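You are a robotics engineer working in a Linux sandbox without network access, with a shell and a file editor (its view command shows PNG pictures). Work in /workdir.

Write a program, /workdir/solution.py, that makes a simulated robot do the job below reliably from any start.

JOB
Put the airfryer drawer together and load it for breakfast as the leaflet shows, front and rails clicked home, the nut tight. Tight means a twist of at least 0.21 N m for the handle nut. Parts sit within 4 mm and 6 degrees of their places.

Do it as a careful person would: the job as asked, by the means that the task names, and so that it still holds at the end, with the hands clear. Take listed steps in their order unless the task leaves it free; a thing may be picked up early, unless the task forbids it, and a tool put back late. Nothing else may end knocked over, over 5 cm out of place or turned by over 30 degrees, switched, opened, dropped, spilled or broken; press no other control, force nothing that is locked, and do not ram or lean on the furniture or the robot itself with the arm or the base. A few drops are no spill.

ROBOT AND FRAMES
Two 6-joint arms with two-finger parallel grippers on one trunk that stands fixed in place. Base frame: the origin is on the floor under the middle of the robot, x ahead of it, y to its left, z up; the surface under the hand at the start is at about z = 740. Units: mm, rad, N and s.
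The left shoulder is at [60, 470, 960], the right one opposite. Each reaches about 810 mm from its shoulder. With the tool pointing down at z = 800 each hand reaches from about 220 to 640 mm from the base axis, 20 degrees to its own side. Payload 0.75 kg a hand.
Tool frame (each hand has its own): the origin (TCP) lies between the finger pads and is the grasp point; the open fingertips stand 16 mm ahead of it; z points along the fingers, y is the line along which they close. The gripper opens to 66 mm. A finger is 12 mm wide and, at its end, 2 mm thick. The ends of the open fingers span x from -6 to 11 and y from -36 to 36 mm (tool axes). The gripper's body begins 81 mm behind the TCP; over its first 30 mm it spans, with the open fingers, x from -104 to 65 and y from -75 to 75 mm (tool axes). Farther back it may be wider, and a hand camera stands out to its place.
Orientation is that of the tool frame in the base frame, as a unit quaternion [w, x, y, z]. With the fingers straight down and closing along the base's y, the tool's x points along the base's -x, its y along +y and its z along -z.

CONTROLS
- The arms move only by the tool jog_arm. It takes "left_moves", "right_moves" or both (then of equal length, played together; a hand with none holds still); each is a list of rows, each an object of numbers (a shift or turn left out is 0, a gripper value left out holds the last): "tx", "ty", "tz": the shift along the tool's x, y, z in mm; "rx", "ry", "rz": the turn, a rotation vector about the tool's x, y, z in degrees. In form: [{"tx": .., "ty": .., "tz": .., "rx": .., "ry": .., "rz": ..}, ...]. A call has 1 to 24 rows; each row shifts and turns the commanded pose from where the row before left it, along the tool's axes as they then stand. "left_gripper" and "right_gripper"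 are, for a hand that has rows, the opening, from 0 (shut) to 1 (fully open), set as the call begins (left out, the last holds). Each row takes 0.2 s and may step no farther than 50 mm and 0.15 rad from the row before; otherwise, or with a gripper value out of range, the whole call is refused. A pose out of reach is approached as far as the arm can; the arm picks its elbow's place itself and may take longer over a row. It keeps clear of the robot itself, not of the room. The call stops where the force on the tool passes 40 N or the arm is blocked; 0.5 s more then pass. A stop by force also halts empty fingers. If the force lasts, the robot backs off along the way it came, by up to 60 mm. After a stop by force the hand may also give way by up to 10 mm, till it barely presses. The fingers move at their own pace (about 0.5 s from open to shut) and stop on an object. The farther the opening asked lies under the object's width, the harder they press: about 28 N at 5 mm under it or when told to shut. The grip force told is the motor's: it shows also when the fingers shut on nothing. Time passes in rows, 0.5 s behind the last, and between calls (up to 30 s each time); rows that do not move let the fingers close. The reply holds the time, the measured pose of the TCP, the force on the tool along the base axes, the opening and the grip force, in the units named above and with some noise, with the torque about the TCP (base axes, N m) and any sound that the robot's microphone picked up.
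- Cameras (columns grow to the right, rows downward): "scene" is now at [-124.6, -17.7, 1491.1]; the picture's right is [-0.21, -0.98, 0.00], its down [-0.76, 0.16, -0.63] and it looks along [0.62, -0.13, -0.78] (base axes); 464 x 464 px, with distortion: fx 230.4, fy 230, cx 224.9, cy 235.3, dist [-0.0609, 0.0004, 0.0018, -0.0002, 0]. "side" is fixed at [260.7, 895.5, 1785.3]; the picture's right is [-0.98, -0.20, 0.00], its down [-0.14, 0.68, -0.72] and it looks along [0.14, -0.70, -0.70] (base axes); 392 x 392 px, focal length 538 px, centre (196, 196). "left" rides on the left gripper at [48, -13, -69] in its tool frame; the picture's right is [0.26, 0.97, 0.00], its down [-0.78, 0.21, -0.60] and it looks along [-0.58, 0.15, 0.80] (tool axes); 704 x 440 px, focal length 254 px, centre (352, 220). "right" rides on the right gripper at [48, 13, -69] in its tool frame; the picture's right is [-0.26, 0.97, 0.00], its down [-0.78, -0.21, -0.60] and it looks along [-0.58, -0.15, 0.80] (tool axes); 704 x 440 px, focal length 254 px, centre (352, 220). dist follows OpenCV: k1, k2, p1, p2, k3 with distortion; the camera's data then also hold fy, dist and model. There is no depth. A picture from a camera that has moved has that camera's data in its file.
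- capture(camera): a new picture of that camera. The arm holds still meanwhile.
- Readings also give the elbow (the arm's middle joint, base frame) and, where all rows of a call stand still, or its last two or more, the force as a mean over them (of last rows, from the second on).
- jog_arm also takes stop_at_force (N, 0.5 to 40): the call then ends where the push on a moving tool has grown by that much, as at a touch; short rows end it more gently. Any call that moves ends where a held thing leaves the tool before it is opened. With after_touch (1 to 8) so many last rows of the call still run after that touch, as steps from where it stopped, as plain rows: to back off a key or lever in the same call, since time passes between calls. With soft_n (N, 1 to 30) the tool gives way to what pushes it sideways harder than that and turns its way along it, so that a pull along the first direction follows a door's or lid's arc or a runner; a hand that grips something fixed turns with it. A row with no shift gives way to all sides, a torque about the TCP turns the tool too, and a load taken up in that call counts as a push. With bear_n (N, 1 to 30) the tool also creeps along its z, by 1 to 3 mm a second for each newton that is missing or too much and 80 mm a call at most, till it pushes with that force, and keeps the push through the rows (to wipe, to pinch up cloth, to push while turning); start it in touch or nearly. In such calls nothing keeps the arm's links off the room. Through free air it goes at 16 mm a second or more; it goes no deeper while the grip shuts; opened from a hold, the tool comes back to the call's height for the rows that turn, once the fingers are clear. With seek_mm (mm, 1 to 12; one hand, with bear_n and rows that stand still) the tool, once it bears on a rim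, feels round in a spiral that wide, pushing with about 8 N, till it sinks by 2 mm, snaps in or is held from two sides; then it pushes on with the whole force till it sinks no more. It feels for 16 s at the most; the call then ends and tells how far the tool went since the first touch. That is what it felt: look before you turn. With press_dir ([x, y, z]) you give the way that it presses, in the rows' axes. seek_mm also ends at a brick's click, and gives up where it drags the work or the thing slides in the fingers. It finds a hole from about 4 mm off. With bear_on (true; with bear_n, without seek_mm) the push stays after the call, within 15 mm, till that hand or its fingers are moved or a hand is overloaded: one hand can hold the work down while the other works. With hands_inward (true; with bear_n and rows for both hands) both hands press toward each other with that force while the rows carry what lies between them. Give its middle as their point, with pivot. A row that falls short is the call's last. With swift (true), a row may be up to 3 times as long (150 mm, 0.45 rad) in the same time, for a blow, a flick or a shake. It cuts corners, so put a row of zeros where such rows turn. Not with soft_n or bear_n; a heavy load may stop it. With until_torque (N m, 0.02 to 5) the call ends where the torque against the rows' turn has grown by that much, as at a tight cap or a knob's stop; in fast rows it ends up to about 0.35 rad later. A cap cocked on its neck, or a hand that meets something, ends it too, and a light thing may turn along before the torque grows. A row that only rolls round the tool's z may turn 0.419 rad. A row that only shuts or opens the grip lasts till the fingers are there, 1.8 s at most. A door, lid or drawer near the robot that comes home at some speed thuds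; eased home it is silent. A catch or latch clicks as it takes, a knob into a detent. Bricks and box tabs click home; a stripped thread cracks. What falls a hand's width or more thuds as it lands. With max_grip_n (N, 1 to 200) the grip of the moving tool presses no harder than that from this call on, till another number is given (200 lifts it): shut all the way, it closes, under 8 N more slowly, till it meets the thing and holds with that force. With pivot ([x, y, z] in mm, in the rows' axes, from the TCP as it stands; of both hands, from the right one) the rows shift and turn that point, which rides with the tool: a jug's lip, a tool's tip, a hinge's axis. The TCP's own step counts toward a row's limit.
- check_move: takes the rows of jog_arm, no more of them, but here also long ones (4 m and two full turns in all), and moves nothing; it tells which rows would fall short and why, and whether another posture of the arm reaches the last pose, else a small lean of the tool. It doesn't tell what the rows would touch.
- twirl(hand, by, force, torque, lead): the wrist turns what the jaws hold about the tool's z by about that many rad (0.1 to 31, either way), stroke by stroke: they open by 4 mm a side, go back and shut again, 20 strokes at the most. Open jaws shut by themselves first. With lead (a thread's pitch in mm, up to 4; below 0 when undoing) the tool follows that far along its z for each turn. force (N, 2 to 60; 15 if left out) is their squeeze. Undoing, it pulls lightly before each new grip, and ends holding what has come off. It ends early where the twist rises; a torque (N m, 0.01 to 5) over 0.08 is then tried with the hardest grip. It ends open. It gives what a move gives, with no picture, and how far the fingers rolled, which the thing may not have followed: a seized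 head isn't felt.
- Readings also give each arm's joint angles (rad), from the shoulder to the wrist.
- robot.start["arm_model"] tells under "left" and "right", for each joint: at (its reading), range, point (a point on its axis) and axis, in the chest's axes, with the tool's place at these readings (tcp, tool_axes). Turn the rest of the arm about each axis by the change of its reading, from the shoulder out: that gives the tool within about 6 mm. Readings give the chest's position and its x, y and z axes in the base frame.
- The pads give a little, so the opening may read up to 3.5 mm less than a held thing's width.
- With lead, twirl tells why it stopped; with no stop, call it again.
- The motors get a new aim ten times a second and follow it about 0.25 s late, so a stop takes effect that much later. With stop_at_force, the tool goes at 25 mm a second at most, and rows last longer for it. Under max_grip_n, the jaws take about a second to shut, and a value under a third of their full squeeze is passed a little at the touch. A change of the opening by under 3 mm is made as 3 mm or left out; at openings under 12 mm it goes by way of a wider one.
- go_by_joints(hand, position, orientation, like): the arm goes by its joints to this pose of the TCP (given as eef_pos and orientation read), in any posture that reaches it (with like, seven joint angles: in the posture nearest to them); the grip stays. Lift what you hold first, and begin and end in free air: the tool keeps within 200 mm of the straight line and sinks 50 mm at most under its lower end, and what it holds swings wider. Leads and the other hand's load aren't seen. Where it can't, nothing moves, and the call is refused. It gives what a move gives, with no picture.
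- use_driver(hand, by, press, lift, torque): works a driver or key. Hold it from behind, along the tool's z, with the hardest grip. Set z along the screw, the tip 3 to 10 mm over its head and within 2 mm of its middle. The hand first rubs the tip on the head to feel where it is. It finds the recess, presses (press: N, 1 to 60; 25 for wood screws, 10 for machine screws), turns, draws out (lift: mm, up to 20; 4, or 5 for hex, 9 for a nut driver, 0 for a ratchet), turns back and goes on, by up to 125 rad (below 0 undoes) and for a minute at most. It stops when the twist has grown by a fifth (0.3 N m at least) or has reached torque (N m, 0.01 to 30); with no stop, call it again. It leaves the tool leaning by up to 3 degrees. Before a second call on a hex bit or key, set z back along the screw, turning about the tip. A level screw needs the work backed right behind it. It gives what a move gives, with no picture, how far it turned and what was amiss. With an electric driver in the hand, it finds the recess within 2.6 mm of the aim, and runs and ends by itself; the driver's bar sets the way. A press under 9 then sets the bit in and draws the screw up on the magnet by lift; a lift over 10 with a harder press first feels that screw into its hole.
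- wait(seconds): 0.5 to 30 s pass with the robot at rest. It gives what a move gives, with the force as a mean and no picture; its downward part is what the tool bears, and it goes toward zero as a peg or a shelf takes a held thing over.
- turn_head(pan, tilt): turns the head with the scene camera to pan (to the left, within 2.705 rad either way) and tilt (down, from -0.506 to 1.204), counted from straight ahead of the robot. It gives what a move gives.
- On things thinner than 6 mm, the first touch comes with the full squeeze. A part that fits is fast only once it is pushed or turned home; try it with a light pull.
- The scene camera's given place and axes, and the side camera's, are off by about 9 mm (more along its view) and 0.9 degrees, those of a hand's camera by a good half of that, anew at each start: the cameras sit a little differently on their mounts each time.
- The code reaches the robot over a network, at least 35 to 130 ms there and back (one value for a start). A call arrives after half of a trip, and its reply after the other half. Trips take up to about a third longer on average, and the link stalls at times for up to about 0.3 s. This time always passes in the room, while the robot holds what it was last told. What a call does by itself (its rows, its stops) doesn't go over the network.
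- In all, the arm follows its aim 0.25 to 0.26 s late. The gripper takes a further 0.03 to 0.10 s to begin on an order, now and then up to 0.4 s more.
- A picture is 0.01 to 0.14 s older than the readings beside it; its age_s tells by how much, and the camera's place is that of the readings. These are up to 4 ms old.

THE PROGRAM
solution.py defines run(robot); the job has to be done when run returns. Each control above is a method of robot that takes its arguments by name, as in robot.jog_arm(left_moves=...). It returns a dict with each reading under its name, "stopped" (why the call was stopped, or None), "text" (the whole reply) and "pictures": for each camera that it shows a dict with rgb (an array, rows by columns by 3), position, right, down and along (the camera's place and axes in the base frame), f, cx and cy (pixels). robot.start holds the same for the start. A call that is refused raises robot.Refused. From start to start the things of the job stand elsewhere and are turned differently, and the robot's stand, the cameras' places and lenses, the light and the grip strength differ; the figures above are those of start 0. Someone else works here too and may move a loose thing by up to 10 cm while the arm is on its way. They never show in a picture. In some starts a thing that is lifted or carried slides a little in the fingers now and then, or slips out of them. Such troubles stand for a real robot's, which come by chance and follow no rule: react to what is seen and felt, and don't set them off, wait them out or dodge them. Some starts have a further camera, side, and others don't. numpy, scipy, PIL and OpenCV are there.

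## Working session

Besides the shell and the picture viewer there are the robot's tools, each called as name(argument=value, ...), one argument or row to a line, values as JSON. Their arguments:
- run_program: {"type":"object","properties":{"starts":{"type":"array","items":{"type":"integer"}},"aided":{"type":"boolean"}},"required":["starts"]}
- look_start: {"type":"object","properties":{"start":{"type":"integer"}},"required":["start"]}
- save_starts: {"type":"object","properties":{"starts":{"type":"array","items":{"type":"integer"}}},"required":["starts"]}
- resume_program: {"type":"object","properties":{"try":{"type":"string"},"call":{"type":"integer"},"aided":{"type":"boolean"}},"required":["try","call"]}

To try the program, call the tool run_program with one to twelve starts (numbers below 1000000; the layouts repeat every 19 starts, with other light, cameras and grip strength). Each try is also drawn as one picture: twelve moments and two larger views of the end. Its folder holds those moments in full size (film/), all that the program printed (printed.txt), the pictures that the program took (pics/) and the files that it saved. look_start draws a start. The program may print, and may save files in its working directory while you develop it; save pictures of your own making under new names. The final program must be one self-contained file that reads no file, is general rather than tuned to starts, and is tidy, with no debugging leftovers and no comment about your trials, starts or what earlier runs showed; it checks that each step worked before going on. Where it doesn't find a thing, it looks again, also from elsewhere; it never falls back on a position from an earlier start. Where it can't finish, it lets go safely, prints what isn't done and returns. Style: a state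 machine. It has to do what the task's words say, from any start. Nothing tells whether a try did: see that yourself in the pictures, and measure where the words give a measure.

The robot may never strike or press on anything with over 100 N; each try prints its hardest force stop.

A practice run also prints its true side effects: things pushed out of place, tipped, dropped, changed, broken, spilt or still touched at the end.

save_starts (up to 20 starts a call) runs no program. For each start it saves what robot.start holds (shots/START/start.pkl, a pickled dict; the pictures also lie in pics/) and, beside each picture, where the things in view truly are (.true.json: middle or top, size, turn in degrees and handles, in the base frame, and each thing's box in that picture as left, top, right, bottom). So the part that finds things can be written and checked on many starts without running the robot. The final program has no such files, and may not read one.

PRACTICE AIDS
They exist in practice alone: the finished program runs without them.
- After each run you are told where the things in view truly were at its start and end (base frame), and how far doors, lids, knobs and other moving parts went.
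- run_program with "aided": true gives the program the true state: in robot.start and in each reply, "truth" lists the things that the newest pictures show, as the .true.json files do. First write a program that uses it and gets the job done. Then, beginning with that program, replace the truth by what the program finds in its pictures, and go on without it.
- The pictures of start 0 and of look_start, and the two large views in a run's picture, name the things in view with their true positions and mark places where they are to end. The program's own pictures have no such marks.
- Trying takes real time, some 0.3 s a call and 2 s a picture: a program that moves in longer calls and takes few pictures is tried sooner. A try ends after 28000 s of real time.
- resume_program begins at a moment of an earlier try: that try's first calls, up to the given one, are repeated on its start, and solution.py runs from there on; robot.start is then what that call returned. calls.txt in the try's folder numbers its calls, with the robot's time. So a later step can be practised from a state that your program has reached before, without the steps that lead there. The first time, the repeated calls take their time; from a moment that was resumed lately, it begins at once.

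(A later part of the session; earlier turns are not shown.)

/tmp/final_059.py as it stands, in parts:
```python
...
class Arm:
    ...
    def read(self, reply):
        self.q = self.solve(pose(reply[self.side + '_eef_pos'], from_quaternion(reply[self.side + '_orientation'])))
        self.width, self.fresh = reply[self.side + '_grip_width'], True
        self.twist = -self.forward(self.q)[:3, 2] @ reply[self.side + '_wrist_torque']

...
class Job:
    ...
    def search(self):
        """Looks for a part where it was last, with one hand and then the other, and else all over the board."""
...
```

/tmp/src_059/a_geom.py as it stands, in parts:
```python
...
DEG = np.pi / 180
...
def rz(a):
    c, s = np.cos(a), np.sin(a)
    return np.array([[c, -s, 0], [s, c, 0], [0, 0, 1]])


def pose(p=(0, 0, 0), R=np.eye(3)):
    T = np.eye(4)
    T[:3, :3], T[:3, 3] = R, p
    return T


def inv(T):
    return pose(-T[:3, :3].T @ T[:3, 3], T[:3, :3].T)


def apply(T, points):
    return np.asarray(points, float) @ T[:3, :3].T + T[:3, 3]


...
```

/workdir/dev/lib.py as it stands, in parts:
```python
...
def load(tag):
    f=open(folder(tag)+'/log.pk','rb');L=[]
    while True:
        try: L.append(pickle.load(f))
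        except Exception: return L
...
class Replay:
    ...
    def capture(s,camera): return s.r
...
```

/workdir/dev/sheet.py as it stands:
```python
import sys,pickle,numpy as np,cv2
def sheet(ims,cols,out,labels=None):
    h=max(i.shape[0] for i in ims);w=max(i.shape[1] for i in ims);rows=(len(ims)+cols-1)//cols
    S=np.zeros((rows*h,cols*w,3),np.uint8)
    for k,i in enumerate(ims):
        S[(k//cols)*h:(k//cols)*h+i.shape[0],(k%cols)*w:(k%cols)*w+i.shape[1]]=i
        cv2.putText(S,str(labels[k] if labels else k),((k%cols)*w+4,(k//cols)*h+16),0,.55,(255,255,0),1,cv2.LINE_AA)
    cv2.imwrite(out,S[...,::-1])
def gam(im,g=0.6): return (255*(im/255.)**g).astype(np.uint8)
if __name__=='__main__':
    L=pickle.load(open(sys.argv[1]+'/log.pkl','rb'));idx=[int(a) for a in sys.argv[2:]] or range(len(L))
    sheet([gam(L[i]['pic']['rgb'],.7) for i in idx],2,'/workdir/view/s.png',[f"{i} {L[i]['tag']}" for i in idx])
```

```bash
cd /workdir; ls -d tries/* 2>/dev/null | tail -5; ls; cat dev/t_log.py; cat dev/lib.py
```

```text
dev
pics
runs
shots
solution.py
src
start0
view
import pickle,time,os,io,types,traceback
np.set_printoptions(precision=1,suppress=True,linewidth=170)
def _shared():
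    S={('g',k):v for k,v in globals().items() if isinstance(v,(type,types.FunctionType)) and not k.startswith('_') and (getattr(v,'__module__',None)==Job.__module__)}
    for k,v in KINDS.items(): S['kind',k]=v;S['shape',k]=v.shape
    for k,v in GRASPS.items():
        for n,g in enumerate(v): S['grasp',k,n]=g
    for n,g in enumerate(ROCKS+SHOVES): S['grasp','poke',n]=g
    return S
_S={}
def freeze(job):
    if not _S: _S.update({id(v):k for k,v in _shared().items()})
    f=io.BytesIO()
    class P(pickle.Pickler):
        def persistent_id(s,o):
            if o is job.world.rig.robot: return ('robot',)
            if isinstance(o,Picture): return ('picture',)
            if isinstance(o,Spy): return ('spy',)
            return _S.get(id(o))
    P(f).dump(job);return f.getvalue()
def thaw(b,robot):
    S=_shared();S['robot',]=robot;S['picture',]=None;S['spy',]=None
    class U(pickle.Unpickler):
        def persistent_load(s,k): return S[tuple(k)]
    job=U(io.BytesIO(b)).load();vars(job.world.rig).pop('call',None)
    fresh=Job(robot)
    for a,b in [(job,fresh),(job.world,fresh.world),(job.world.rig,fresh.world.rig),*zip(job.world.rig.arms.values(),fresh.world.rig.arms.values()),*zip(job.workers.values(),fresh.workers.values()),*zip(job.workers,fresh.workers),*zip([job.world.board]+job.world.parts,[fresh.world.board]+fresh.world.parts)]:
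        for k,v in vars(b).items():
            if k not in vars(a): setattr(a,k,v)
    for a,b in zip(job.world.leaflet,fresh.world.leaflet):
        for k,v in vars(b.seat).items():
            if k not in('base','costs') and (k!='local' or np.abs(a.seat.local-v).max()<3): setattr(a.seat,k,v)
    for w in job.workers.values(): w.picture=w.hand.camera.picture=Picture(dict(rgb=np.zeros((440,704,3),np.uint8),f=254.,cx=352,cy=220),w.hand.camera)
    return job
TN={'pan':'fryer pan','front':'drawer front','handle':'drawer handle','nut':'handle nut','plate':'crisper plate','teal mould':'teal egg mould','orange mould':'orange egg mould','rail':'notched rail','spit':'sausage spit','board':'white kitchen board'}
def versus(t,truth):
    c=apply(t.T,t.shape.centre);o=[x for x in truth if x['name']==TN[t.name]]
    if not o: return None,None
    x=min(o,key=lambda x:np.linalg.norm(c-x['centre']));return c-x['centre'],x
def rel(a,b):
    T=inv(b)@a;return f'{T[:3,3]} rot{rotvec(T[:3,:3])/DEG}'
def shares(m): return ' '.join(f'{t.name.split()[-1]}:{v.share:.2f}/{v.amount:.0f}' for t,v in m.seen.items() if v.amount>25 or t is m.hand.held)
class Spy:
    """Logs every call, with the state before it."""
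    def __init__(s,job,first=0):
        rig=job.world.rig
        s.job,s.n,s.call,s.f,s.t,s.last=job,first,rig.call,open('log.pk','wb'),open('trace.txt','w'),{};rig.call=s
        pickle.dump((first,'start',{},{k:v for k,v in rig.robot.start.items() if k!='pictures'},None),s.f)
    def say(s,*a): print(f'[{s.n}]',*a,file=s.t,flush=True)
    def __call__(s,control,**a):
        S=freeze(s.job) if control=='capture' else None
        r=s.call(control,**a);s.n+=1
        q=dict(r)
        if control!='capture': q.pop('pictures',None)
        else: q['pictures']={k:dict(v,rgb=cv2.imencode('.png',np.asarray(v['rgb']),[cv2.IMWRITE_PNG_COMPRESSION,1])[1]) for k,v in r['pictures'].items()}
        pickle.dump((s.n,control,a,q,S),s.f);s.f.flush();s.last=r
        if control=='capture': s.cap=r
        if 'clock' in r: s.clock=r['clock']
        if r.get('stopped') or r.get('heard'): s.say(f'   {control}: {str(r.get("stopped"))[:110]} {r.get("heard") or ""}')
        if 'the right tool went since the first touch' in r or 'the left tool went since the first touch' in r: s.say('   seek',[v for k,v in r.items() if 'first touch' in k])
        return r
def tell_plan(p):
    return f"{p.part.name} cost {p.cost:.1f} {p.hand.arm.side} lean {np.arccos(-p.grasp.T[2,2].clip(-1,1))/DEG:.0f} at {p.grasp.point}"+(" > handover" if p.second else '')+(' final' if p.final else f' to {p.target[:2,3]}')
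def instrument(spy):
    def after(cls,name,f):
        old=getattr(cls,name)
        def new(self,*a,**k):
            r=old(self,*a,**k);f(self,r,*a,**k);return r
        setattr(cls,name,new)
    def look(m,r,*a,**k):
        if spy.job.state.__name__ in('run_down','pull_up') and m.share(m.world.nut)>.55: return
        h=m.hand.held or m.mate.hand.held;extra=''
        if h and h.seat and apart(h.T,h.seat.T)<130: extra=' seat '+rel(h.T,h.seat.T)
        if m.hand.held: extra+=f' grip {rel(m.hand.T,h.T@m.hand.grasp.T)} w{m.arm.width:.1f}'
        spy.say(f'  look {m.arm.side[0]}',shares(m),extra)
    after(Worker,'look',look)
    def closed(m,r,part,grasp):
        spy.say(f'  closed {m.arm.width:.1f}',rel(m.hand.T,part.T@grasp.T))
    after(Worker,'close_on',closed)
    def stroked(m,r,way,firm):
        if firm: spy.say(f'  firm {r:.2f} height {m.world.nut.seat.height(m.world.nut):.1f} handle {yaw_of(m.world.handle.local)/DEG:.1f}')
    after(Worker,'stroke',stroked)
    low=Worker.lower
    def lower(m,T):
        low(m,T);p=m.hand.held;d=(inv(p.seat.T)@p.T)[:3,3];g=(inv(p.seat.T)@T)[:3,3]
        if np.hypot(*g[:2])<20: vars(spy).setdefault('steps',[]).append(f'{g[2]:.0f}:{d[0]-g[0]:.1f},{d[1]-g[1]:.1f},{d[2]-g[2]:.1f}')
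    Worker.lower=lower
    tch=Worker.touched
    def touched(m,share):
        if getattr(spy,'steps',None): spy.say('  sink',' '.join(spy.steps));spy.steps=[]
        tch(m,share)
    Worker.touched=touched
    old=globals()['vagueness']
    def vag(world,picture,part,base):
        v=old(world,picture,part,base)
        if picture.camera.parent.held: spy.say(f'  vagueness {v:.2f}')
        return v
    globals()['vagueness']=vag
PLACES={'drawer front':[(121.3,0,52,0)],'drawer handle':[(168.5,0,64,0)],'handle nut':[(133,0,81,None)],'crisper plate':[(0,0,28.5,180)],'teal egg mould':[(-45,36,23.5,None),(45,-36,23.5,None)],'orange egg mould':[(45,36,23.5,None),(-45,-36,23.5,None)],'notched rail':[(0,78.5,79,180),(0,-78.5,79,180)],'sausage spit':[(x,-4.5,84,0) for x in(-60,-20,20,60)]}
def judge_truth(truth):
    pan=[t for t in truth if t['name']=='fryer pan']
    if not pan: return 'no pan'
    P=pose(np.array(pan[0]['centre'])-[0,0,41],rz(pan[0]['yaw']*DEG))@pose((-11.5,0,0));out=[];n=0;worst=0
    for t in truth:
        if t['name'] in PLACES:
            c=apply(inv(P),t['centre']);p=min(PLACES[t['name']],key=lambda p:np.linalg.norm(c-p[:3]));d=c-p[:3];n+=1
            dy=0 if p[3] is None else wrap(t['yaw']-pan[0]['yaw'],p[3] or 360);tl=t['tilt']*('spit' not in t['name']);worst=max(worst,np.linalg.norm(d))
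            if np.linalg.norm(d)>2.9 or abs(dy)>4 or tl>3: out.append(f"{t['name'].split()[-1]}{np.round(d).astype(int)}y{dy:.0f}t{tl}")
    return f'{n}/14 seen, worst {worst:.1f} '+' '.join(out[:5])
def run(robot):
    n=0;until=None
    if robot.start.get('clock',0)>1:
        tag,n=open('/workdir/dev/resume.txt').read().split()[:2];n=int(n)
        job=thaw(open(f'/workdir/runs/{tag}/state_{n}.pk','rb').read(),robot)
        try_seats(job.world);job.troubles=0
        for a in job.world.rig.arms.values():
            if a.side+'_eef_pos' in robot.start: a.read(robot.start)
    else: job=Job(robot)
    spy=Spy(job,n);instrument(spy);t0=time.time();stop=open('/workdir/dev/stop.txt').read().strip() if os.path.exists('/workdir/dev/stop.txt') else ''
    while job.state:
        name=job.state.__name__;before=job.troubles
        if not os.path.exists(f'state_{spy.n}.pk'): open(f'state_{spy.n}.pk','wb').write(freeze(job))
        if name not in('decide','deliver','run_down','pull_up'): spy.say(f'== {name}',tell_plan(job.plan) if name in('fetch',) else job.wanted().name if name=='search' else job.plan.part.name if name in('fit_in','set_down','hand_over','set_right') else '',f'({getattr(spy,"clock",0):.0f} s, real {time.time()-t0:.0f}, cpu {time.process_time():.0f})')
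        if stop and eval(stop): break
        if os.path.exists('/workdir/dev/exp.py'):
            G=dict(globals());exec(open('/workdir/dev/exp.py').read(),G)
            if G['when'](job,name,spy):
                try: G['experiment'](job,spy)
                except Exception: print(traceback.format_exc()[-700:])
                break
        try:
            out=io.StringIO()
            with contextlib.redirect_stdout(out): job.step()
            if out.getvalue(): spy.say('!!',out.getvalue().strip());print(f'[{spy.n}]',out.getvalue().strip()[:90])
        except Exception: spy.say(traceback.format_exc());print(traceback.format_exc()[-700:]);break
        if name=='check' or name=='inspect':
            for p in ([job.plan.part] if name=='check' else job.world.leaflet): spy.say('  sits',p.name,rel(p.T,p.seat.T))
    r=job.world.rig.call('capture',camera='scene')
    if 'truth' in r: print('JUDGE',judge_truth(r['truth']));spy.say('JUDGE',judge_truth(r['truth']))
    open('state_end.pk','wb').write(freeze(job))
    print(f'calls {spy.n} clock {getattr(spy,"clock",0):.0f} real {time.time()-t0:.0f} cpu {time.process_time():.0f} troubles {job.troubles}')
import glob,sys,pickle,time,json
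sys.path.insert(0,'/workdir/dev')
for _f in sorted(glob.glob('/workdir/src/*.py')): exec(compile(open(_f).read(),_f,'exec'),globals())
from sheet import sheet,gam
np.set_printoptions(precision=2,suppress=True,linewidth=170)
def overlay(w,pic,z=1,ctr=None,size=None,g=.7,fingers=False,things=None):
    im=gam(pic.rgb,g);size=size or tuple(int(v*z) for v in pic.size);ctr=pic.size/2-.5 if ctr is None else ctr;o=np.array(size)/2-.5-z*np.array(ctr)
    im=cv2.warpAffine(im,np.array([[z,0,o[0]],[0,z,o[1]]],float),size,flags=cv2.INTER_CUBIC);C=inv(pic.camera.T)
    for t in (w.things if things is None else things):
        e=w.in_view(pic,t)
        if not len(e): continue
        for p in pic.project(apply(C@t.T,e.point)): cv2.circle(im,tuple(((p*z+o)*16).astype(int)),12,(0,255,0),-1,cv2.LINE_AA,4)
    if fingers:
        for h in w.hands.values():
            if h.camera is pic.camera:
                for s,T in h.bodies()[:2]:
                    X=apply(C@T,s.skin)
                    for p in pic.project(X[X[:,2]>5]): cv2.circle(im,tuple((np.clip(p*z+o,-99,3000)*16).astype(int)),12,(255,0,255),-1,cv2.LINE_AA,4)
    return im
exec(open('/workdir/dev/t_log.py').read())
np.set_printoptions(precision=2,suppress=True,linewidth=170)
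def folder(tag): return sorted(glob.glob(f'/workdir/runs/*{tag}'))[-1]
def load(tag):
    f=open(folder(tag)+'/log.pk','rb');L=[]
    while True:
        try: L.append(pickle.load(f))
        except Exception: return L
def truth_of(start):
    out={}
    for c in ('scene','side','left','right'):
        try: T=json.load(open(f'/workdir/shots/{start%19}/pics/000_{c}.true.json'))['things']
        except Exception: continue
        for t in T: out[t['name'],tuple(t['centre'])]=t
    return list(out.values())
class Replay:
    Refused=ValueError
    def __init__(s,tag): s.log=load(tag);s.start=s.log[0][3];s.k=0
    def set(s,r): s.r=dict(r,pictures={k:dict(v,rgb=cv2.imdecode(v['rgb'],1)) for k,v in r['pictures'].items()});return list(r['pictures'])[0]
    def until_capture(s,w):
        while True:
            s.k+=1
            if s.k>=len(s.log): return None
            n,c,a,r,S=s.log[s.k]
            if c=='capture': return s.set(r)
            for a in w.rig.arms.values(): a.read(r)
    def capture(s,camera): return s.r
    def captures(s): return [e[0] for e in s.log if e[1]=='capture']
    def at(s,n):
        """World as it was before capture n, and that picture."""
        e=[e for e in s.log if e[0]==n and e[1]=='capture'][0];s.job=thaw(e[4],s);w=s.job.world;name=s.set(e[3])
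        return w,w.take(w.hands.get(name))
def state(tag,n):
    R=Replay(tag);return thaw(open(folder(tag)+f'/state_{n}.pk','rb').read(),R),R
def pp(T): return f'({T[0,3]:.0f},{T[1,3]:.0f},{yaw_of(T)/DEG:.0f})'
def true_at(R,n,name):
    return [(e[0],t['centre'],t['yaw'],t['tilt']) for e in R.log if e[0]==n for t in e[3].get('truth',[]) if t['name']==TN[name]]
```

```bash
cd /workdir; ls runs | tail -40 | tr '\n' ' '; cat dev/tr.sh; for r in runs/056_*; do echo "--- $r"; awk '/== fit_in front/{p=1} /== release/{if(p)exit} p' $r/trace.txt | grep -v "vagueness" | awk '/sink|seek|== push|snap|click|!!/{print; s=1; next} s&&/look/{print; s=0}' | cut -c1-200; done | head -90
```

```text
054_start424 054_start426 054_start429 054_start430 054_start437 054_start439 054_start441 054_start442 054_start444 054_start448 054_start451 054_start453 055_start426 056_start424 056_start426 056_start429 056_start437 056_start439 056_start444 056_start454 056_start455 056_start456 056_start457 056_start458 056_start459 057_start426 058_start426 059_start1000 059_start1001 059_start1002 059_start1003 059_start1004 059_start1005 059_start1006 059_start1007 059_start1008 059_start1009 059_start1010 059_start1011 060_start1011 # tr.sh tag from to
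awk -v a=$2 -v b=$3 '{n=substr($1,2,length($1)-2)+0; if (n>=a && n<=b) print}' $(ls -d /workdir/runs/*$1 | tail -1)/trace.txt | sed -e 's/  */ /g' -e 's/\[ /[/g' -e 's/; the commanded pose.*//' -e 's/, real.*//' | cut -c1-${4:-210}
--- runs/056_start424
[186]   sink 28:-0.7,1.2,2.1 25:-0.6,0.4,-1.8 22:0.1,-0.2,-0.6 19:-0.2,-0.1,0.1 16:0.2,-0.1,0.7 13:-0.1,0.0,-0.2 10:0.3,-0.3,-0.3 7:0.2,-0.3,-0.2 4:0.2,-0.3,-0.9 1:-0.4,0.3,1.3 -2:0.3,0.4,2.2 -5:0.4,1
[187]   look r front:0.81/98  seat [-2.5  0.6  0.6] rot[-0.  -0.2  0. ] grip [0.8 0.1 0.6] rot[-0.1 -0.4 -0.1] w19.5
[188] == push_home  (348 s, real 454, cpu 70)
[189]    jog_arm: None snap
[191]   look r front:0.82/98  seat [-2.9 -2.3  2.8] rot[-0.2 -0.1  0. ] grip [0.8 0.1 0.7] rot[-0.1 -0.6  0. ] w19.5
--- runs/056_start426
[182] !! fit_in: the right hand was stopped on its way: stopped in row 8 (right hand): the held thing left the tool; the commanded pose is now the measured one
[183]   look r board:0.84/52 pan:0.77/43 front:0.18/62 spit:0.85/37 spit:0.82/35 spit:0.82/37 spit:0.31/36 rail:0.85/43  grip [-0.7 -0.3  1.4] rot[-1.1 -0.1 -0.3] w0.0
[183] !! recover: the front has left the fingers
[186]   look r board:0.85/64 pan:0.68/55 plate:0.84/37 spit:0.85/28 spit:0.84/31 spit:0.84/30 spit:0.42/25 handle:0.83/34 rail:0.85/40 
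[186] !! decide: there is no way to put the front in
[188]   look r board:0.85/70 pan:0.80/27 front:0.63/58 spit:0.85/30 spit:0.85/33 spit:0.85/36 handle:0.78/32 
[188] !! decide: there is no way to put the front in
[190]   look r board:0.85/70 pan:0.79/42 front:0.67/58 spit:0.85/31 spit:0.85/32 spit:0.85/37 handle:0.78/32 
[190] !! decide: there is no way to put the front in
[192]   look r board:0.85/69 pan:0.78/43 front:0.66/58 spit:0.85/31 spit:0.85/32 spit:0.85/37 handle:0.78/32 
[192] !! decide: there is no way to put the front in
[194]   look r board:0.85/69 pan:0.78/42 front:0.69/59 spit:0.85/32 spit:0.85/32 spit:0.85/37 handle:0.78/32 
[194] !! decide: there is no way to put the front in
[196]   look r board:0.85/68 pan:0.78/43 front:0.74/59 spit:0.85/31 spit:0.85/32 spit:0.85/37 handle:0.78/32 
[196] !! decide: there is no way to put the front in
[198]   look r board:0.85/70 pan:0.78/40 front:0.77/59 spit:0.85/31 spit:0.85/32 spit:0.85/37 handle:0.77/32 
[198] !! decide: there is no way to put the front in
--- runs/056_start429
[182]   sink 28:0.3,-0.9,-1.0 25:-0.0,-1.1,0.8 22:-0.1,-1.6,3.5 19:-0.1,-1.8,5.8
[183]   look r front:0.76/90  seat [-0.3  0.5 25. ] rot[0.5 0.1 0.3] grip [ 0.9 -0.1  1.6] rot[ 0.5 -0.8 -0.6] w19.3
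[203]    jog_arm: None snap
[203]   sink 28:-0.6,0.5,1.2 25:-0.6,0.3,1.0 22:0.2,-0.2,0.1 19:-0.1,-0.3,0.3 16:0.0,-0.1,-0.1 13:0.4,-0.2,0.5 10:0.1,0.1,-1.2 7:0.2,-0.0,-0.3 4:0.7,0.7,0.2 1:0.8,0.5,1.8 -2:0.2,-0.0,3.6
[204]   look r front:0.75/90  seat [1.  0.8 1.3] rot[ 0.5 -0.5  0.2] grip [1.2 0.  1.6] rot[ 1.  -1.3 -0.4] w19.6
[205] == push_home  (361 s, real 471, cpu 73)
--- runs/056_start437
[194]   sink 28:0.8,0.9,0.7 25:0.7,0.9,2.6 22:0.4,-0.7,0.4 19:0.3,-0.6,3.0 16:0.7,-0.1,6.1
[195]   look r front:0.75/98  seat [ 1.   0.5 20.9] rot[-0.   0.3  0.1] grip [ 1.1  0.  -0.2] rot[-3.9 -0.1 -0.2] w19.4
[216]   sink 29:3.1,-0.1,1.0 26:2.9,1.3,2.2 23:2.8,1.4,0.9 20:2.9,1.3,3.8
[217]   look r front:0.75/98  seat [ 3.3  1.6 23. ] rot[ 0.2 -0.4  0.4] grip [ 1.   0.1 -0.7] rot[-4.1 -0.1  0.3] w19.4
[219]    jog_arm: stopped in row 8 (right hand): it sank and bears again, or is held from two sides; the commanded pose is now t snap
[219]    seek [[-2.0, -0.1, -24.7]]
[221]   look r front:0.79/81  seat [ 0.2 -0.4 -1.3] rot[0.4 0.3 0.4] grip [ 0.  -0.3  0.4] rot[-3.6 -0.9 -0. ] w19.6
[222] == push_home  (392 s, real 520, cpu 78)
--- runs/056_start439
[263]   sink 27:2.2,-1.8,-1.8 24:2.1,-1.0,1.1 21:2.2,1.1,2.4 18:2.5,1.2,0.7 15:2.3,1.2,1.6 12:2.4,1.1,-0.3 9:2.3,1.2,0.6 6:2.5,1.6,1.8 3:2.2,1.4,4.0
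[264]   look r front:0.74/101  seat [0.3 2.2 6.5] rot[0.  0.  0.2] grip [4.2 0.2 0.3] rot[-3.  -0.1  0.2] w19.4
[265] == push_home  (438 s, real 574, cpu 89)
[266]    jog_arm: None snap
[268]   look r front:0.80/88  seat [-3.9 -2.3  0.6] rot[ 1.   2.  -1.2] grip [ 2.5 -0.3  0.9] rot[-3.5  0.3  0.1] w19.5
--- runs/056_start444
[263]   sink 28:1.1,3.1,1.9 25:1.5,-0.2,-1.0 22:0.4,0.1,1.7 19:0.9,0.7,0.3 16:0.7,0.9,0.7 13:0.4,0.6,0.2 10:0.6,0.7,0.9 7:0.4,0.5,0.7 4:0.6,0.1,-0.5 1:0.6,0.6,0.5 -2:0.5,0.7,3.2 -5:0.4,1.1,6.2
[264]   look r front:0.81/96  seat [0.3 1.2 0.6] rot[ 0.4 -0.1  0.3] grip [4.1 0.3 2.8] rot[0.8 0.4 0. ] w19.5
[265] == push_home  (466 s, real 577, cpu 86)
[266]    jog_arm: None snap
[268]   look r front:0.79/81  seat [-1.7 -0.3 -0.2] rot[ 0.4 -0.  -1.4] grip [3.8 0.2 3. ] rot[ 0.7  0.3 -0. ] w19.5
--- runs/056_start454
[202]   sink 27:-0.7,0.7,1.2 24:-0.8,-0.6,2.5 21:-0.3,-0.8,0.8 18:-0.2,-0.5,-0.0 15:-0.2,-0.7,-0.5 12:-0.5,-0.6,-0.2 9:-0.7,-0.6,-0.0 6:-0.7,-0.6,-0.1 3:-0.5,-0.3,2.3 -0:-1.4,0.4,3.6
[203]   look r front:0.70/98  seat [-2.9 -2.5  3.6] rot[-0.6  0.3 -0.6] grip [-0.4 -0.2  1.1] rot[-2.3 -1.4  0.1] w19.4
[204] == push_home  (367 s, real 501, cpu 82)
[205]    jog_arm: None snap
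[207]   look r front:0.79/81  seat [-4.4 -1.2  2.5] rot[-1.  -0.3 -0.2] grip [-0.7 -0.4  1. ] rot[-3.1 -1.9  0. ] w19.6
--- runs/056_start455
[159]   sink 28:1.6,0.0,-1.4 25:0.1,0.4,-0.6 22:0.3,0.7,-0.5 19:0.2,0.4,-0.3 16:-0.1,-0.6,0.3 13:-0.1,-0.4,0.8 10:-0.1,-0.5,0.4 7:0.4,0.1,-0.6 4:0.3,-0.1,0.3 1:0.4,-0.3,0.6 -2:-0.1,-0.6,3.5
[160]   look r front:0.71/81 mould:0.77/26 rail:0.76/30  seat [-0.5 -0.7  1.2] rot[ 0.4 -0.   0.1] grip [ 0.5 -0.2  0.1] rot[-0.4 -0.7 -0.2] w19.6
[161] == push_home  (303 s, real 424, cpu 67)
[162]    jog_arm: None snap
[164]   look r front:0.69/81 mould:0.78/25 rail:0.75/30  seat [0.7 0.5 0.9] rot[ 0.7 -0.1 -0.2] grip [ 0.7 -0.2  0.5] rot[-0.  -1.5 -0.3] w19.6
--- runs/056_start456
[209]   sink 29:-1.3,1.1,0.4 26:-0.3,0.8,2.3 23:-0.4,1.0,5.0
[210]   look r front:0.83/97 handle:0.82/39  seat [-2.4 -0.4 27.8] rot[ 0.1  0.  -0.6] grip [-0.3 -0.1 -0.4] rot[-0.5 -0.1  0.1] w19.3
[223]   sink 27:-1.3,1.4,2.0 24:-1.6,0.7,4.1
[224]   look r front:0.83/97 handle:0.82/39  seat [-2.9 -0.  27.7] rot[ 0.1  0.2 -0.2] grip [-0.3 -0.1 -0.4] rot[-0.6 -0.1  0.1] w19.3
[226]    jog_arm: stopped in row 8 (right hand): it sank and bears again, or is held from two sides; the commanded pose is now t snap
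[226]    seek [[-0.5, 2.6, -23.8]]
[228]   look r front:0.83/73 handle:0.83/32  seat [-1.7 -0.3  4.4] rot[ 0.1 -1.6 -0.1] grip [-0.4 -0.4  0.3] rot[-1.8  0.6 -0.3] w19.6
[229] == push_home  (443 s, real 515, cpu 79)
--- runs/056_start457
[206]   sink 28:1.0,0.2,-0.5 25:-0.0,0.7,2.5 22:-0.7,1.6,2.1 19:-0.5,2.2,4.1
[207]   look r front:0.78/83  seat [-1.5  1.4 22.8] rot[-0.   0.  -0.1] grip [0.1 0.  0.4] rot[-0.2 -0.3  0.1] w19.6
[230]   sink 27:-0.6,-0.6,0.7 24:-0.8,-0.7,1.9 21:-2.2,0.5,3.0 18:-2.4,-0.0,0.2 15:-2.5,-0.3,0.9 12:-2.6,-0.0,-0.4 9:-2.0,-0.0,0.8 6:-2.1,-0.4,-0.6 3:-2.1,-0.3,-1.0 0:-2.1,-0.1,1.8 -3:-2.2,0.6,4.5
[231]   look r front:0.79/83  seat [-2.6 -0.6  1.3] rot[-0.1  0.4  0.1] grip [0.2 0.1 0.4] rot[-0.  -0.8 -0.1] w19.6
[232] == push_home  (420 s, real 530, cpu 84)
[233]    jog_arm: None snap
[235]   look r front:0.80/82  seat [-2.1 -1.8  0.9] rot[-0.2  0.4 -1.1] grip [0.2 0.1 0.5] rot[ 0.  -0.6 -0. ] w19.6
--- runs/056_start458
[249]   sink 28:0.2,0.6,-0.6 25:0.4,0.7,0.4 22:1.1,0.6,1.0 19:1.4,-0.3,-0.0 16:1.3,0.4,-0.7 13:1.4,0.8,0.9 10:1.2,-0.0,0.3 7:1.1,0.6,1.3 4:1.1,0.7,2.0 1:1.2,0.8,2.3 -2:0.9,1.1,4.4
[250]   look r front:0.76/98  seat [1.6 1.  1.8] rot[-0.1 -0.2  0.2] grip [ 1.  -0.   0.5] rot[-1.8 -0.6  0.1] w19.4
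[251] == push_home  (416 s, real 535, cpu 79)
[252]    jog_arm: None snap
[254]   look r front:0.81/99  seat [-2.5 -3.   1.4] rot[ 0.1  0.2 -1.5] grip [-0.1 -0.4  1.3] rot[-1.5 -0.4 -0.1] w19.4
--- runs/056_start459
[235]   sink 27:1.8,1.9,1.7 24:1.8,2.2,4.4
[236]   look r front:0.76/96  seat [-0.2  2.2 28.1] rot[-0.2  0.   0.1] grip [ 1.8 -0.2  1.2] rot[-2.7 -0.9 -0.2] w19.4
```

```bash
cd /workdir; ls runs/059_start1011 runs/060_start1011; cat runs/059_start1011/printed.txt | head -12; cat runs/059_start1010/printed.txt | head; grep -n "bear_n" runs/059_start1011/calls.txt | head -8 | cut -c1-420; grep -n "bear_n" runs/059_start1010/calls.txt | head -8 | cut -c1-420
```

```text
runs/059_start1011:
calls.txt
film
film.png
pics
printed.txt
solution.py

runs/060_start1011:
calls.txt
film
film.png
pics
printed.txt
solution.py
push_home: the front did not click home
fit_in: the pan is not where it was
fetch: the front is not where it was
Not done: front, handle, nut, plate, teal mould, teal mould, orange mould, orange mould, rail, rail, spit, spit, spit, spit, tightening the nut
fetch: the rail is not where it was
insert: the front does not come into line with its seat
push_home: the front did not click home
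decide: there is no way to put the front in
fetch: the fingers are held up beside the spit
Not done: front, handle, nut, plate, teal mould, teal mould, orange mould, orange mould, rail, rail, spit, spit, spit, spit, tightening the nut
```

```bash
cd /workdir; wc -l runs/059_start1011/calls.txt runs/059_start1010/calls.txt; sed -n 1,3p runs/059_start1011/calls.txt | cut -c1-300; grep -n -i "bear\|seek" runs/059_start1011/calls.txt | head -8 | cut -c1-300; cat runs/060_start1011/printed.txt | head -40 | cut -c1-250; ls runs/059_start1011/pics | wc -l
```

```text
  627 runs/059_start1011/calls.txt
  907 runs/059_start1010/calls.txt
 1534 total
1 9.8 s jog_arm
2 10.7 s go_by_joints
3 15.5 s jog_arm
clock: 327.7
left_eef_pos: [415.1, 75.9, 1002.3]
left_orientation: [0.299, 0.828, -0.405, 0.248]
left_wrist_force: [1.1, -1.0, 0.9]
left_mean force: [0.68, -0.38, -0.28]
left_wrist_torque: [0.12, 0.03, -0.08]
left_grip_width: 40.8
left_grip_force: 0.0
left_joint angles: [0.67, 0.23, 0.0, 1.67, 0.747, 0.707, 2.452]
left_elbow: [159.0, 392.2, 1239.1]
right_eef_pos: [453.4, -113.3, 854.6]
right_orientation: [0.01, -0.228, 0.971, 0.066]
right_wrist_force: [-4.9, -3.6, -1.8]
right_mean force: [-1.62, -1.75, 9.67]
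right_wrist_torque: [0.06, -0.31, -0.07]
right_grip_width: 19.4
right_grip_force: 32.7
right_joint angles: [0.695, 0.675, 0.0, 1.251, 0.12, 1.141, 0.188]
right_elbow: [240.0, -320.0, 1157.0]
right joints allow a turn about the tool's z of: [2.793, -3.142]
the right tool went since the first touch: [-0.5, 0.7, -14.6]
chest position: [0.0, -0.1, 959.8]
chest axes: [[1.0, 0.0, 0.0], [0.
['stopped', 'text', 'clock', 'left_eef_pos', 'left_orientation', 'left_wrist_force', 'left_mean force', 'left_wrist_torque', 'left_grip_width', 'left_grip_force', 'left_joint angles', 'left_elbow', 'right_eef_pos', 'right_orientation', 'right_wrist_f
now [('fryer pan', [402.0, -31.0, 789.0], -60.0, 0), ('drawer front', [458.0, -127.0, 808.0], -60.0, 4)]
[{'name': 'drawer front', 'centre': [458.0, -127.0, 808.0], 'size': [48.0, 170.0, 84.0], 'yaw': -60.0, 'tilt': 4, 'foot_top_z': [764.0, 853.0]}]
[451.5, -115.2, 854.6] [-6.1, -4.6, -5.7] None
up [('fryer pan', [400.0, -33.0, 789.0], -60.0, 0), ('drawer front', [456.0, -129.0, 808.0], -60.0, 4)]
[449.7, -117.0, 855.3] [-0.9, 0.0, -10.1] None
up [('fryer pan', [398.0, -35.0, 789.0], -61.0, 0), ('drawer front', [454.0, -132.0, 809.0], -61.0, 4)]
[448.3, -119.0, 857.2] [0.0, 1.5, -14.0] None
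up [('fryer pan', [397.0, -37.0, 790.0], -61.0, 0), ('drawer front', [452.0, -134.0, 811.0], -61.0, 4)]
480
```

```bash
cd /workdir; cat runs/060_start1011/solution.py | head -40; tail -12 runs/060_start1011/calls.txt; grep -c . runs/060_start1011/calls.txt; awk '{print $4}' runs/059_start1010/calls.txt | sort | uniq -c; awk 'NR>1 && $4=="jog_arm" && ($2-p)>6 {print $1,$2-p} {p=$2}' runs/059_start1010/calls.txt | tr '\n' ';' | cut -c1-900
```

```text
import numpy as np
def show(r,tag):
    print(tag,[(t['name'],t['centre'],t['yaw'],t['tilt']) for t in r.get('truth',[]) if t['name'] in('drawer front','fryer pan')])
def run(robot):
    print(robot.start['text'][:900]);print(list(robot.start))
    r=robot.capture(camera='left');show(r,'now');print([t for t in r['truth'] if t['name']=='drawer front'])
    r=robot.capture(camera='right')
    for k in range(3):
        r=robot.jog_arm(right_moves=[{'tz':-4}]*2);print(r['right_eef_pos'],r['right_wrist_force'],r.get('heard'))
        show(robot.capture(camera='left'),'up')
171 321.9 s jog_arm
172 322.0 s capture
173 322.2 s capture
174 327.7 s jog_arm
175 327.8 s capture
176 327.9 s capture
177 329.0 s jog_arm
178 329.1 s capture
179 330.2 s jog_arm
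180 330.3 s capture
181 331.3 s jog_arm
182 331.4 s capture
182
    333 capture
     11 go_by_joints
    563 jog_arm
14 8.3;16 6.4;18 7.2;23 7.1;31 7;34 11.5;53 6.5;63 9;71 6.2;112 9.1;234 6.1;292 7.8;341 7.3;357 7.9;362 6.8;370 8.6;373 6.5;378 8.5;388 6.7;393 6.8;398 7.3;403 6.6;405 8.2;410 7.2;415 6.8;420 8.8;427 6.6;430 7;446 6.5;451 6.5;457 6.9;462 6.7;470 7.1;475 6.7;485 7.4;492 7.7;495 8.7;505 6.6;508 6.7;514 6.9;519 6.7;524 6.7;528 6.1;532 7.7;535 8.9;541 7;546 7.2;553 7.8;556 6.9;561 6.8;567 7;572 8;576 6.7;580 7.1;583 6.8;589 6.4;594 7.8;599 6.2;601 8.6;604 7.5;607 7.4;611 6.7;621 6.4;630 7.3;635 6.9;640 7.7;648 8.4;653 7.6;659 7.1;664 8.1;671 7.1;676 7.3;689 6.6;696 7.1;705 6.4;712 7.2;717 6.4;720 6.8;730 6.7;732 6.2;740 6.4;743 7.8;751 7.2;754 7.3;762 6.8;765 6.8;773 6.4;778 6.2;784 6.5;789 7.3;799 9.2;820 6.1;826 6.3;831 7.5;841 6.3;848 6.7;851 7.1;861 6.5;866 6.5;871 7.8;878 7.8;881 7.7;884 7.9;894 6.2;898 6.4;900 6.4;903 7.9;906 8.1;
```

```bash
cd /workdir; cat > solution.py <<'E'
import numpy as np
def show(robot,tag):
    r=robot.capture(camera='left')
    print(tag,[(t['name'],t['centre'],t['yaw'],t['tilt'],t.get('foot_top_z')) for t in r.get('truth',[]) if t['name'] in('drawer front','fryer pan')])
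def tell(r): print('   ',r['right_eef_pos'],r['right_wrist_force'],r['right_grip_width'],r.get('heard'),r.get('stopped'))
def run(robot):
    show(robot,'now')
    for w in (22,25,30,36):
        tell(robot.jog_arm(right_moves=[{'tz':0}],right_gripper=w/66));show(robot,f'open {w}')
    tell(robot.wait(seconds=1));show(robot,'later')
E
```

```text
(no output)
```

resume_program(
  try="059_start1011",
  call=174,
  aided=true,
)

```text
start 1011: the program ran to its end; ended at 334 s after 11 calls; force stops 0; side effects: none; picture: runs/061_start1011/film.png
truly, at the start (base frame, mm): fryer pan middle [495.0, -111.0, 789.0], turned -90.0 degrees; drawer handle middle [365.0, -280.0, 757.0], turned -90.0 degrees; crisper plate middle [545.0, 127.0, 773.0], turned -69.0 degrees; teal egg mould middle [277.0, 242.0, 768.0], turned 124.0 degrees; orange egg mould middle [298.0, 123.0, 768.0], turned -108.0 degrees; orange egg mould middle [355.0, 205.0, 768.0], turned -90.0 degrees; teal egg mould middle [472.0, 381.0, 760.0], turned -95.0 degrees; sausage spit middle [436.0, -404.0, 763.0], turned -90.0 degrees; sausage spit middle [436.0, -444.0, 763.0], turned -90.0 degrees; sausage spit middle [436.0, -484.0, 763.0], turned -90.0 degrees; sausage spit middle [436.0, -524.0, 763.0], turned -90.0 degrees; drawer front middle [500.0, -304.0, 790.0], turned -90.0 degrees; handle nut middle [308.0, -280.0, 755.0], turned -90.0 degrees; notched rail middle [365.0, -100.0, 761.0], turned -90.0 degrees; notched rail middle [313.0, -100.0, 761.0], turned -90.0 degrees; white kitchen board middle [440.0, -120.0, 755.0], turned -90.0 degrees
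truly, at the end (base frame, mm): fryer pan middle [402.0, -31.0, 789.0], turned -60.0 degrees; drawer handle middle [365.0, -280.0, 757.0], turned -90.0 degrees; crisper plate middle [545.0, 127.0, 773.0], turned -69.0 degrees; teal egg mould middle [277.0, 242.0, 768.0], turned 124.0 degrees; orange egg mould middle [298.0, 123.0, 768.0], turned -108.0 degrees; orange egg mould middle [355.0, 205.0, 768.0], turned -90.0 degrees; teal egg mould middle [472.0, 381.0, 760.0], turned -95.0 degrees; sausage spit middle [436.0, -404.0, 763.0], turned -90.0 degrees; sausage spit middle [436.0, -444.0, 763.0], turned -90.0 degrees; sausage spit middle [436.0, -484.0, 763.0], turned -90.0 degrees; sausage spit middle [436.0, -524.0, 763.0], turned -90.0 degrees; drawer front middle [457.0, -126.0, 801.0], turned -60.0 degrees; handle nut middle [308.0, -280.0, 755.0], turned -90.0 degrees; notched rail middle [591.0, -466.0, 761.0], turned -88.0 degrees; notched rail middle [534.0, 274.0, 761.0], turned 10.0 degrees; white kitchen board middle [440.0, -120.0, 755.0], turned -90.0 degrees
now [('fryer pan', [402.0, -31.0, 789.0], -60.0, 0, [748.0, 831.0]), ('drawer front', [458.0, -127.0, 808.0], -60.0, 4, [764.0, 853.0])]
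    [453.3, -111.3, 854.4] [4.7, 5.9, 1.3] 22.6 None None
open 22 [('fryer pan', [402.0, -31.0, 789.0], -60.0, 0, [748.0, 831.0]), ('drawer front', [458.0, -126.0, 801.0], -60.0, 1, [758.0, 845.0])]
    [452.9, -111.7, 854.3] [-0.6, 0.3, -0.3] 25.6 None None
open 25 [('fryer pan', [402.0, -31.0, 789.0], -60.0, 0, [748.0, 831.0]), ('drawer front', [457.0, -126.0, 801.0], -60.0, 0, [759.0, 843.0])]
    [452.4, -112.0, 853.9] [-0.5, -0.4, 0.0] 29.6 None None
open 30 [('fryer pan', [402.0, -31.0, 789.0], -60.0, 0, [748.0, 831.0]), ('drawer front', [457.0, -126.0, 801.0], -60.0, 0, [759.0, 843.0])]
    [451.9, -112.5, 854.3] [-4.6, -3.3, 0.6] 35.6 None None
open 36 [('fryer pan', [402.0, -31.0, 789.0], -60.0, 0, [748.0, 831.0]), ('drawer front', [457.0, -126.0, 801.0], -60.0, 0, [759.0, 843.0])]
    [452.0, -112.5, 854.4] [-4.1, -3.2, -0.9] 35.6 None None
later [('fryer pan', [402.0, -31.0, 789.0], -60.0, 0, [748.0, 831.0]), ('drawer front', [457.0, -126.0, 801.0], -60.0, 0, [759.0, 843.0])]
```

```bash
cd /workdir; cp /tmp/final_059.py solution.py; grep -n "class Seat" -A 42 src/e_world.py; grep -n "self.shifts\|\.detours\b.*=" src/e_world.py; cat > /tmp/c.py <<'E'
import glob,re
for f in sorted(glob.glob('/workdir/runs/0[45]*/trace.txt')):
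    L=open(f).read().split('\n');part=None;out=[];k=0
    for i,l in enumerate(L):
        m=re.search(r'== (fit_in|fetch) (\w+)',l)
        if m: part=m.group(2)
        if '== push_home' in l and part=='front':
            prev=[x for x in L[:i] if ' seat ' in x][-1];pre=any('snap' in x for x in L[max(0,i-5):i])
            j=i+1
            while j<len(L) and '==' not in L[j]: j+=1
            seg=L[i+1:j];n0=int(l[1:l.index(']')]);sn=[int(x[1:x.index(']')])-n0 for x in seg if 'snap' in x]
            if not pre and sn!=[1]: print(f.split('/')[3],n0,'snap at',sn,re.search(r'seat (\[.*?\] rot\[.*?\])',prev).group(1),L[j][:20])
            k+=1
E
python3 /tmp/c.py; ls runs/0[45]*/trace.txt | wc -l
```

```text
188:class Seat:
189-    """Where a part belongs on its base, how far above that place it first meets the base, and under which height it
190-    has found its way in.
191-
192-    Some parts are pushed home with a force, and for some the hand may feel about for the way in. Before it is
193-    lined up, a part waits a little aside of its entry, and over it."""
194-
195-    def __init__(self, base, place, entry, caught, push=0., feel=0., aside=0., over=22., play=1.2):
196-        self.base, self.local = base, pose(place)
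197-        self.entry, self.caught, self.push, self.feel = entry, caught, push, feel
198-        self.waiting, self.play, self.costs = pose((aside, 0, entry + over)), play, None
199-
200-    @property
201-    def T(self):
202-        return self.base.T @ self.local
203-
204-    @property
205-    def goal(self):
206-        """The place once the base is exactly in its own."""
207-        return self.base.seat.goal @ self.local if self.base.seat else self.T
208-
209-    def offset(self, part):
210-        return inv(self.T) @ part.T
211-
212-    def height(self, part):
213-        return self.offset(part)[2, 3]
214-
215-    def on(self, pan_pose):
216-        return (self.base.seat.on(pan_pose) if self.base.seat else pan_pose) @ self.local
168:        self.detours = self.misses = self.searches = self.shifts = self.stuck = 0
040_start204 184 snap at [] [-1.   1.2 -0. ] rot[0.2 0.1 0.2] [193] == recover  (3
040_start211 220 snap at [4] [ 0.5 -1.   3.3] rot[-0.7 -0.8 -0.2] [226] == release  (4
048_start323 248 snap at [] [14.6 -6.   0.4] rot[0.  0.7 0.1] [267] == recover  (4
048_start323 295 snap at [] [-0.   1.3  1.7] rot[ 0.3 -0.  -0. ] [315] == release  (5
050_start403 170 snap at [] [-0.8 -1.2  5. ] rot[-1.6 -0.7 -2. ] [189] == recover  (3
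052_start419 243 snap at [] [-1.7 -2.  16.4] rot[ 0.5  0.1 -1.6] [262] == recover  (4
053_start427 293 snap at [5] [-1.8  2.1  4.8] rot[0.6 1.  0.6] [301] == release  (4
054_start437 228 snap at [] [ 3.6 -1.3  1.8] rot[-1.3 -0.6 -0. ] [247] == recover  (4
054_start437 301 snap at [] [ 2.3 -1.8  5. ] rot[-2.2  1.2 -0.4] [321] == release  (5
054_start441 193 snap at [] [-4.5 -1.9  7.7] rot[-1.5  1.   0.3] [212] == recover  (3
123
```

```bash
cd /workdir/dev; export OMP_NUM_THREADS=1 OPENBLAS_NUM_THREADS=1 PYTHONPATH=.:$PYTHONPATH; cat > /tmp/d.py <<'E'
from lib import *
for tag,a,b in (('048_start323',240,316),('054_start437',222,247),('054_start437',296,322),('050_start403',165,189),('054_start441',188,212),('052_start419',238,262)):
    L=load(tag);print('---',tag);last=None
    for n,c,ar,r,S in L:
        if a<=n<=b:
            if c=='capture':
                t={x['name']:x for x in r.get('truth',[])}
                if 'drawer front' in t and 'fryer pan' in t:
                    p,f=t['fryer pan'],t['drawer front'];P=pose(np.array(p['centre'])-[0,0,41],rz(p['yaw']*DEG))@pose((-11.5,0,0))
                    s=f"{np.round(apply(inv(P),f['centre'])-[121.3,0,52]).astype(int)} t{f['tilt']} pan z{p['centre'][2]:.0f} t{p['tilt']}"
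                    if s!=last: print(' ',n,s)
                    last=s
            elif 'bear_n' in ar:
                s=[k for k in ar if k.endswith('moves')][0][:-6]
                print(' ',n,'bear',ar['bear_n'],ar.get('seek_mm'),r[s+'_mean force'] if s+'_mean force' in r else r[s+'_wrist_force'],r.get('heard'))
E
python3 /tmp/d.py
```

```text
--- 048_start323
  243 [10  0 26] t1 pan z789 t0
  245 bear 16.0 4.0 [0.84, 0.44, 9.21] None
  247 [16 -7  0] t1 pan z789 t0
  249 bear 16.0 None [-3.04, -2.89, 13.64] None
  251 [15 -4  0] t1 pan z789 t0
  253 bear 19.0 None [-3.68, -3.16, 15.25] None
  255 [14  0  0] t1 pan z789 t0
  257 bear 21.0 None [-3.87, -3.07, 16.66] None
  259 [14  4  0] t1 pan z789 t0
  260 [13  5  0] t1 pan z789 t0
  265 [14  2 12] t1 pan z789 t0
  269 [14  2 13] t1 pan z789 t0
  271 [13  2 39] t1 pan z789 t0
  273 [15  4 43] t1 pan z789 t0
  276 [15  3 43] t1 pan z789 t0
  281 [ 2  0 28] t1 pan z789 t0
  294 [1 0 0] t1 pan z789 t0
  295 [ 0  0 -1] t1 pan z790 t0
  296 bear 16.0 None [-2.92, 0.83, 16.2] None
  298 [0 0 0] t0 pan z789 t0
  300 bear 19.0 None [-3.92, -2.0, 16.82] None
  303 [0 1 0] t0 pan z789 t0
  304 bear 21.0 None [-4.89, -2.97, 18.07] None
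  306 [0 0 0] t0 pan z789 t0
  312 [0 0 0] t1 pan z791 t1
  314 [0 1 0] t0 pan z789 t0
--- 054_start437
  223 [ 1 -1 24] t2 pan z789 t0
  225 bear 16.0 4.0 [2.73, -0.3, 8.44] None
  227 [ 1 -1  2] t2 pan z789 t0
  229 bear 16.0 None [-5.09, -5.6, 13.35] None
  231 [1 1 2] t3 pan z789 t0
  233 bear 19.0 None [-5.94, -6.98, 13.77] None
  235 [1 2 2] t3 pan z789 t0
  237 bear 21.0 None [-8.36, -8.76, 14.2] None
  239 [1 2 3] t3 pan z789 t0
  245 [ 1  2 13] t3 pan z789 t0
--- 054_start437
  296 [ 1  0 22] t3 pan z789 t0
  298 bear 16.0 4.0 [1.16, -2.45, 8.46] None
  300 [1 1 5] t3 pan z789 t0
  302 bear 16.0 None [2.7, 0.38, 12.37] None
  304 [1 1 4] t3 pan z789 t0
  306 bear 19.0 None [1.06, -0.9, 14.09] None
  308 [1 1 3] t4 pan z789 t0
  310 bear 21.0 None [0.71, -1.75, 15.27] None
  312 [1 2 3] t4 pan z789 t0
  315 [1 2 3] t3 pan z789 t0
  318 [1 1 6] t3 pan z794 t2
  320 [1 2 3] t3 pan z789 t0
--- 050_start403
  165 [ 1  2 24] t2 pan z789 t0
  167 bear 16.0 4.0 [-5.17, -2.62, 9.04] None
  169 [0 1 1] t2 pan z789 t0
  171 bear 16.0 None [-6.87, -6.29, 13.84] None
  173 [0 1 2] t2 pan z789 t0
  175 bear 19.0 None [-10.3, -9.71, 15.28] None
  179 bear 21.0 None [-11.38, -10.74, 16.17] None
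  181 [0 1 1] t1 pan z789 t0
  184 [0 1 2] t1 pan z789 t0
  187 [ 0  2 14] t2 pan z789 t0
--- 054_start441
  188 [ 3  1 24] t2 pan z789 t0
  190 bear 16.0 4.0 [-3.03, -0.06, 9.92] None
  192 [1 0 2] t3 pan z789 t0
  194 bear 16.0 None [-4.03, -3.52, 13.66] None
  196 [0 1 2] t2 pan z789 t0
  198 bear 19.0 None [-2.6, -2.5, 16.18] None
  202 bear 21.0 None [-3.49, -3.61, 16.61] None
  204 [0 1 1] t2 pan z789 t0
  207 [0 1 2] t2 pan z789 t0
  210 [ 0  1 12] t2 pan z789 t0
--- 052_start419
  242 [2 0 9] t4 pan z789 t0
  244 bear 16.0 None [-2.32, -3.95, 14.74] None
  246 [1 0 6] t3 pan z789 t0
  248 bear 19.0 None [-3.43, -6.68, 13.16] None
  250 [-1  1  2] t1 pan z789 t0
  252 bear 21.0 None [-3.2, -7.15, 16.23] None
  254 [-1  2  2] t1 pan z789 t0
  260 [-1  0 12] t2 pan z789 t0
```

```bash
cd /workdir/dev; sh tr.sh 048_start323 281 318 170; grep -c snap ../runs/048_start323/trace.txt; grep snap ../runs/048_start323/trace.txt; cat > /tmp/e.py <<'E'
from lib import *
import os
for f in sorted(glob.glob('/workdir/runs/0[45]*/log.pk')):
    tag=f.split('/')[3]
    tr=open(f.replace('log.pk','trace.txt')).read()
    if tr.count('snap')!=3 and '== finish' in tr and tr.startswith('[0]'): print(tag,tr.count('snap'),tr.count('== release'))
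E
python3 /tmp/e.py
```

```text
[281] look l pan:0.82/58 front:0.86/32 seat [-0.3 0.7 31.4] rot[0.3 -0. -0.3]
[282] look r front:0.80/72 seat [-1. -0. 31.7] rot[0.3 -0.1 -0.4] grip [2.3 -0.1 1.2] rot[-0.3 -9. -0.3] w19.4
[293] sink 29:-0.2,0.2,1.0 26:-1.5,0.6,0.8 23:-1.7,0.5,3.2 20:-1.3,0.4,-1.3 17:-1.6,0.7,1.1 14:-1.6,0.3,0.3 11:-1.6,0.3,0.4 8:-1.7,0.0,0.8 5:-1.4,0.4,1.4 2:-1.6,0.4,2.3 -
[294] look r front:0.81/56 seat [0.2 0.3 2.3] rot[0.2 -0.1 -0. ] grip [2.5 -0.1 1.1] rot[-0.5 -9.2 -0.4] w19.4
[295] look l pan:0.81/57 front:0.84/31 seat [-0. 1.3 1.7] rot[0.3 -0. -0. ]
[295] == push_home (522 s
[298] look r front:0.81/57 seat [0.8 1. 1.3] rot[0.4 -1.5 0. ] grip [2.5 -0.4 1.3] rot[-1.8 -9.3 -0.6] w19.6
[299] look l pan:0.81/57 front:0.85/31 seat [0.3 1.3 2. ] rot[0.4 -1.1 -0.1]
[302] look r front:0.81/62 seat [0.4 0.8 1.8] rot[0.2 -1.3 0.1] grip [2.5 -0.4 1.4] rot[-1.9 -9.7 -0.6] w19.6
[303] look l pan:0.81/57 front:0.84/31 seat [0.1 1.2 2.1] rot[0.4 -1.1 0. ]
[306] look r front:0.79/74 seat [0.1 0.8 1.8] rot[0.2 -1.1 0. ] grip [2.6 -0.5 1.6] rot[-1.9 -10.2 -0.6] w19.6
[307] look l pan:0.81/57 front:0.84/31 seat [-0.2 1.2 2.2] rot[0.4 -1. 0. ]
[309] look l board:0.86/48 pan:0.80/54 front:0.82/32 plate:0.81/31 handle:0.82/26 seat [0.1 0.7 1.6] rot[0.5 -1. 0.1]
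[310] look r front:0.80/75 seat [0.1 0.7 1.8] rot[0.5 -1.1 0.1] grip [2.4 -0.4 1.5] rot[-1.9 -10. -0.6] w19.6
[314] look l board:0.86/48 pan:0.84/54 front:0.78/31 plate:0.81/32 handle:0.82/27 seat [0.1 -0.2 -0.1] rot[-0.5 -0.3 -0.1]
[315] look r front:0.75/75 seat [-0.3 -0.6 0.7] rot[-0.5 -0.5 -0.1] grip [2.3 -0.4 1.5] rot[-1.8 -9.7 -0.6] w19.6
[315] == release (545 s
[317] == check (550 s
[318] look l board:0.85/49 pan:0.83/54 front:0.85/39 plate:0.81/32 handle:0.82/27 
2
[947]    jog_arm: None snap
[993]    jog_arm: None snapTraceback (most recent call last):
  File "/tmp/e.py", line 1, in <module>
    from lib import *
ModuleNotFoundError: No module named 'lib'
```

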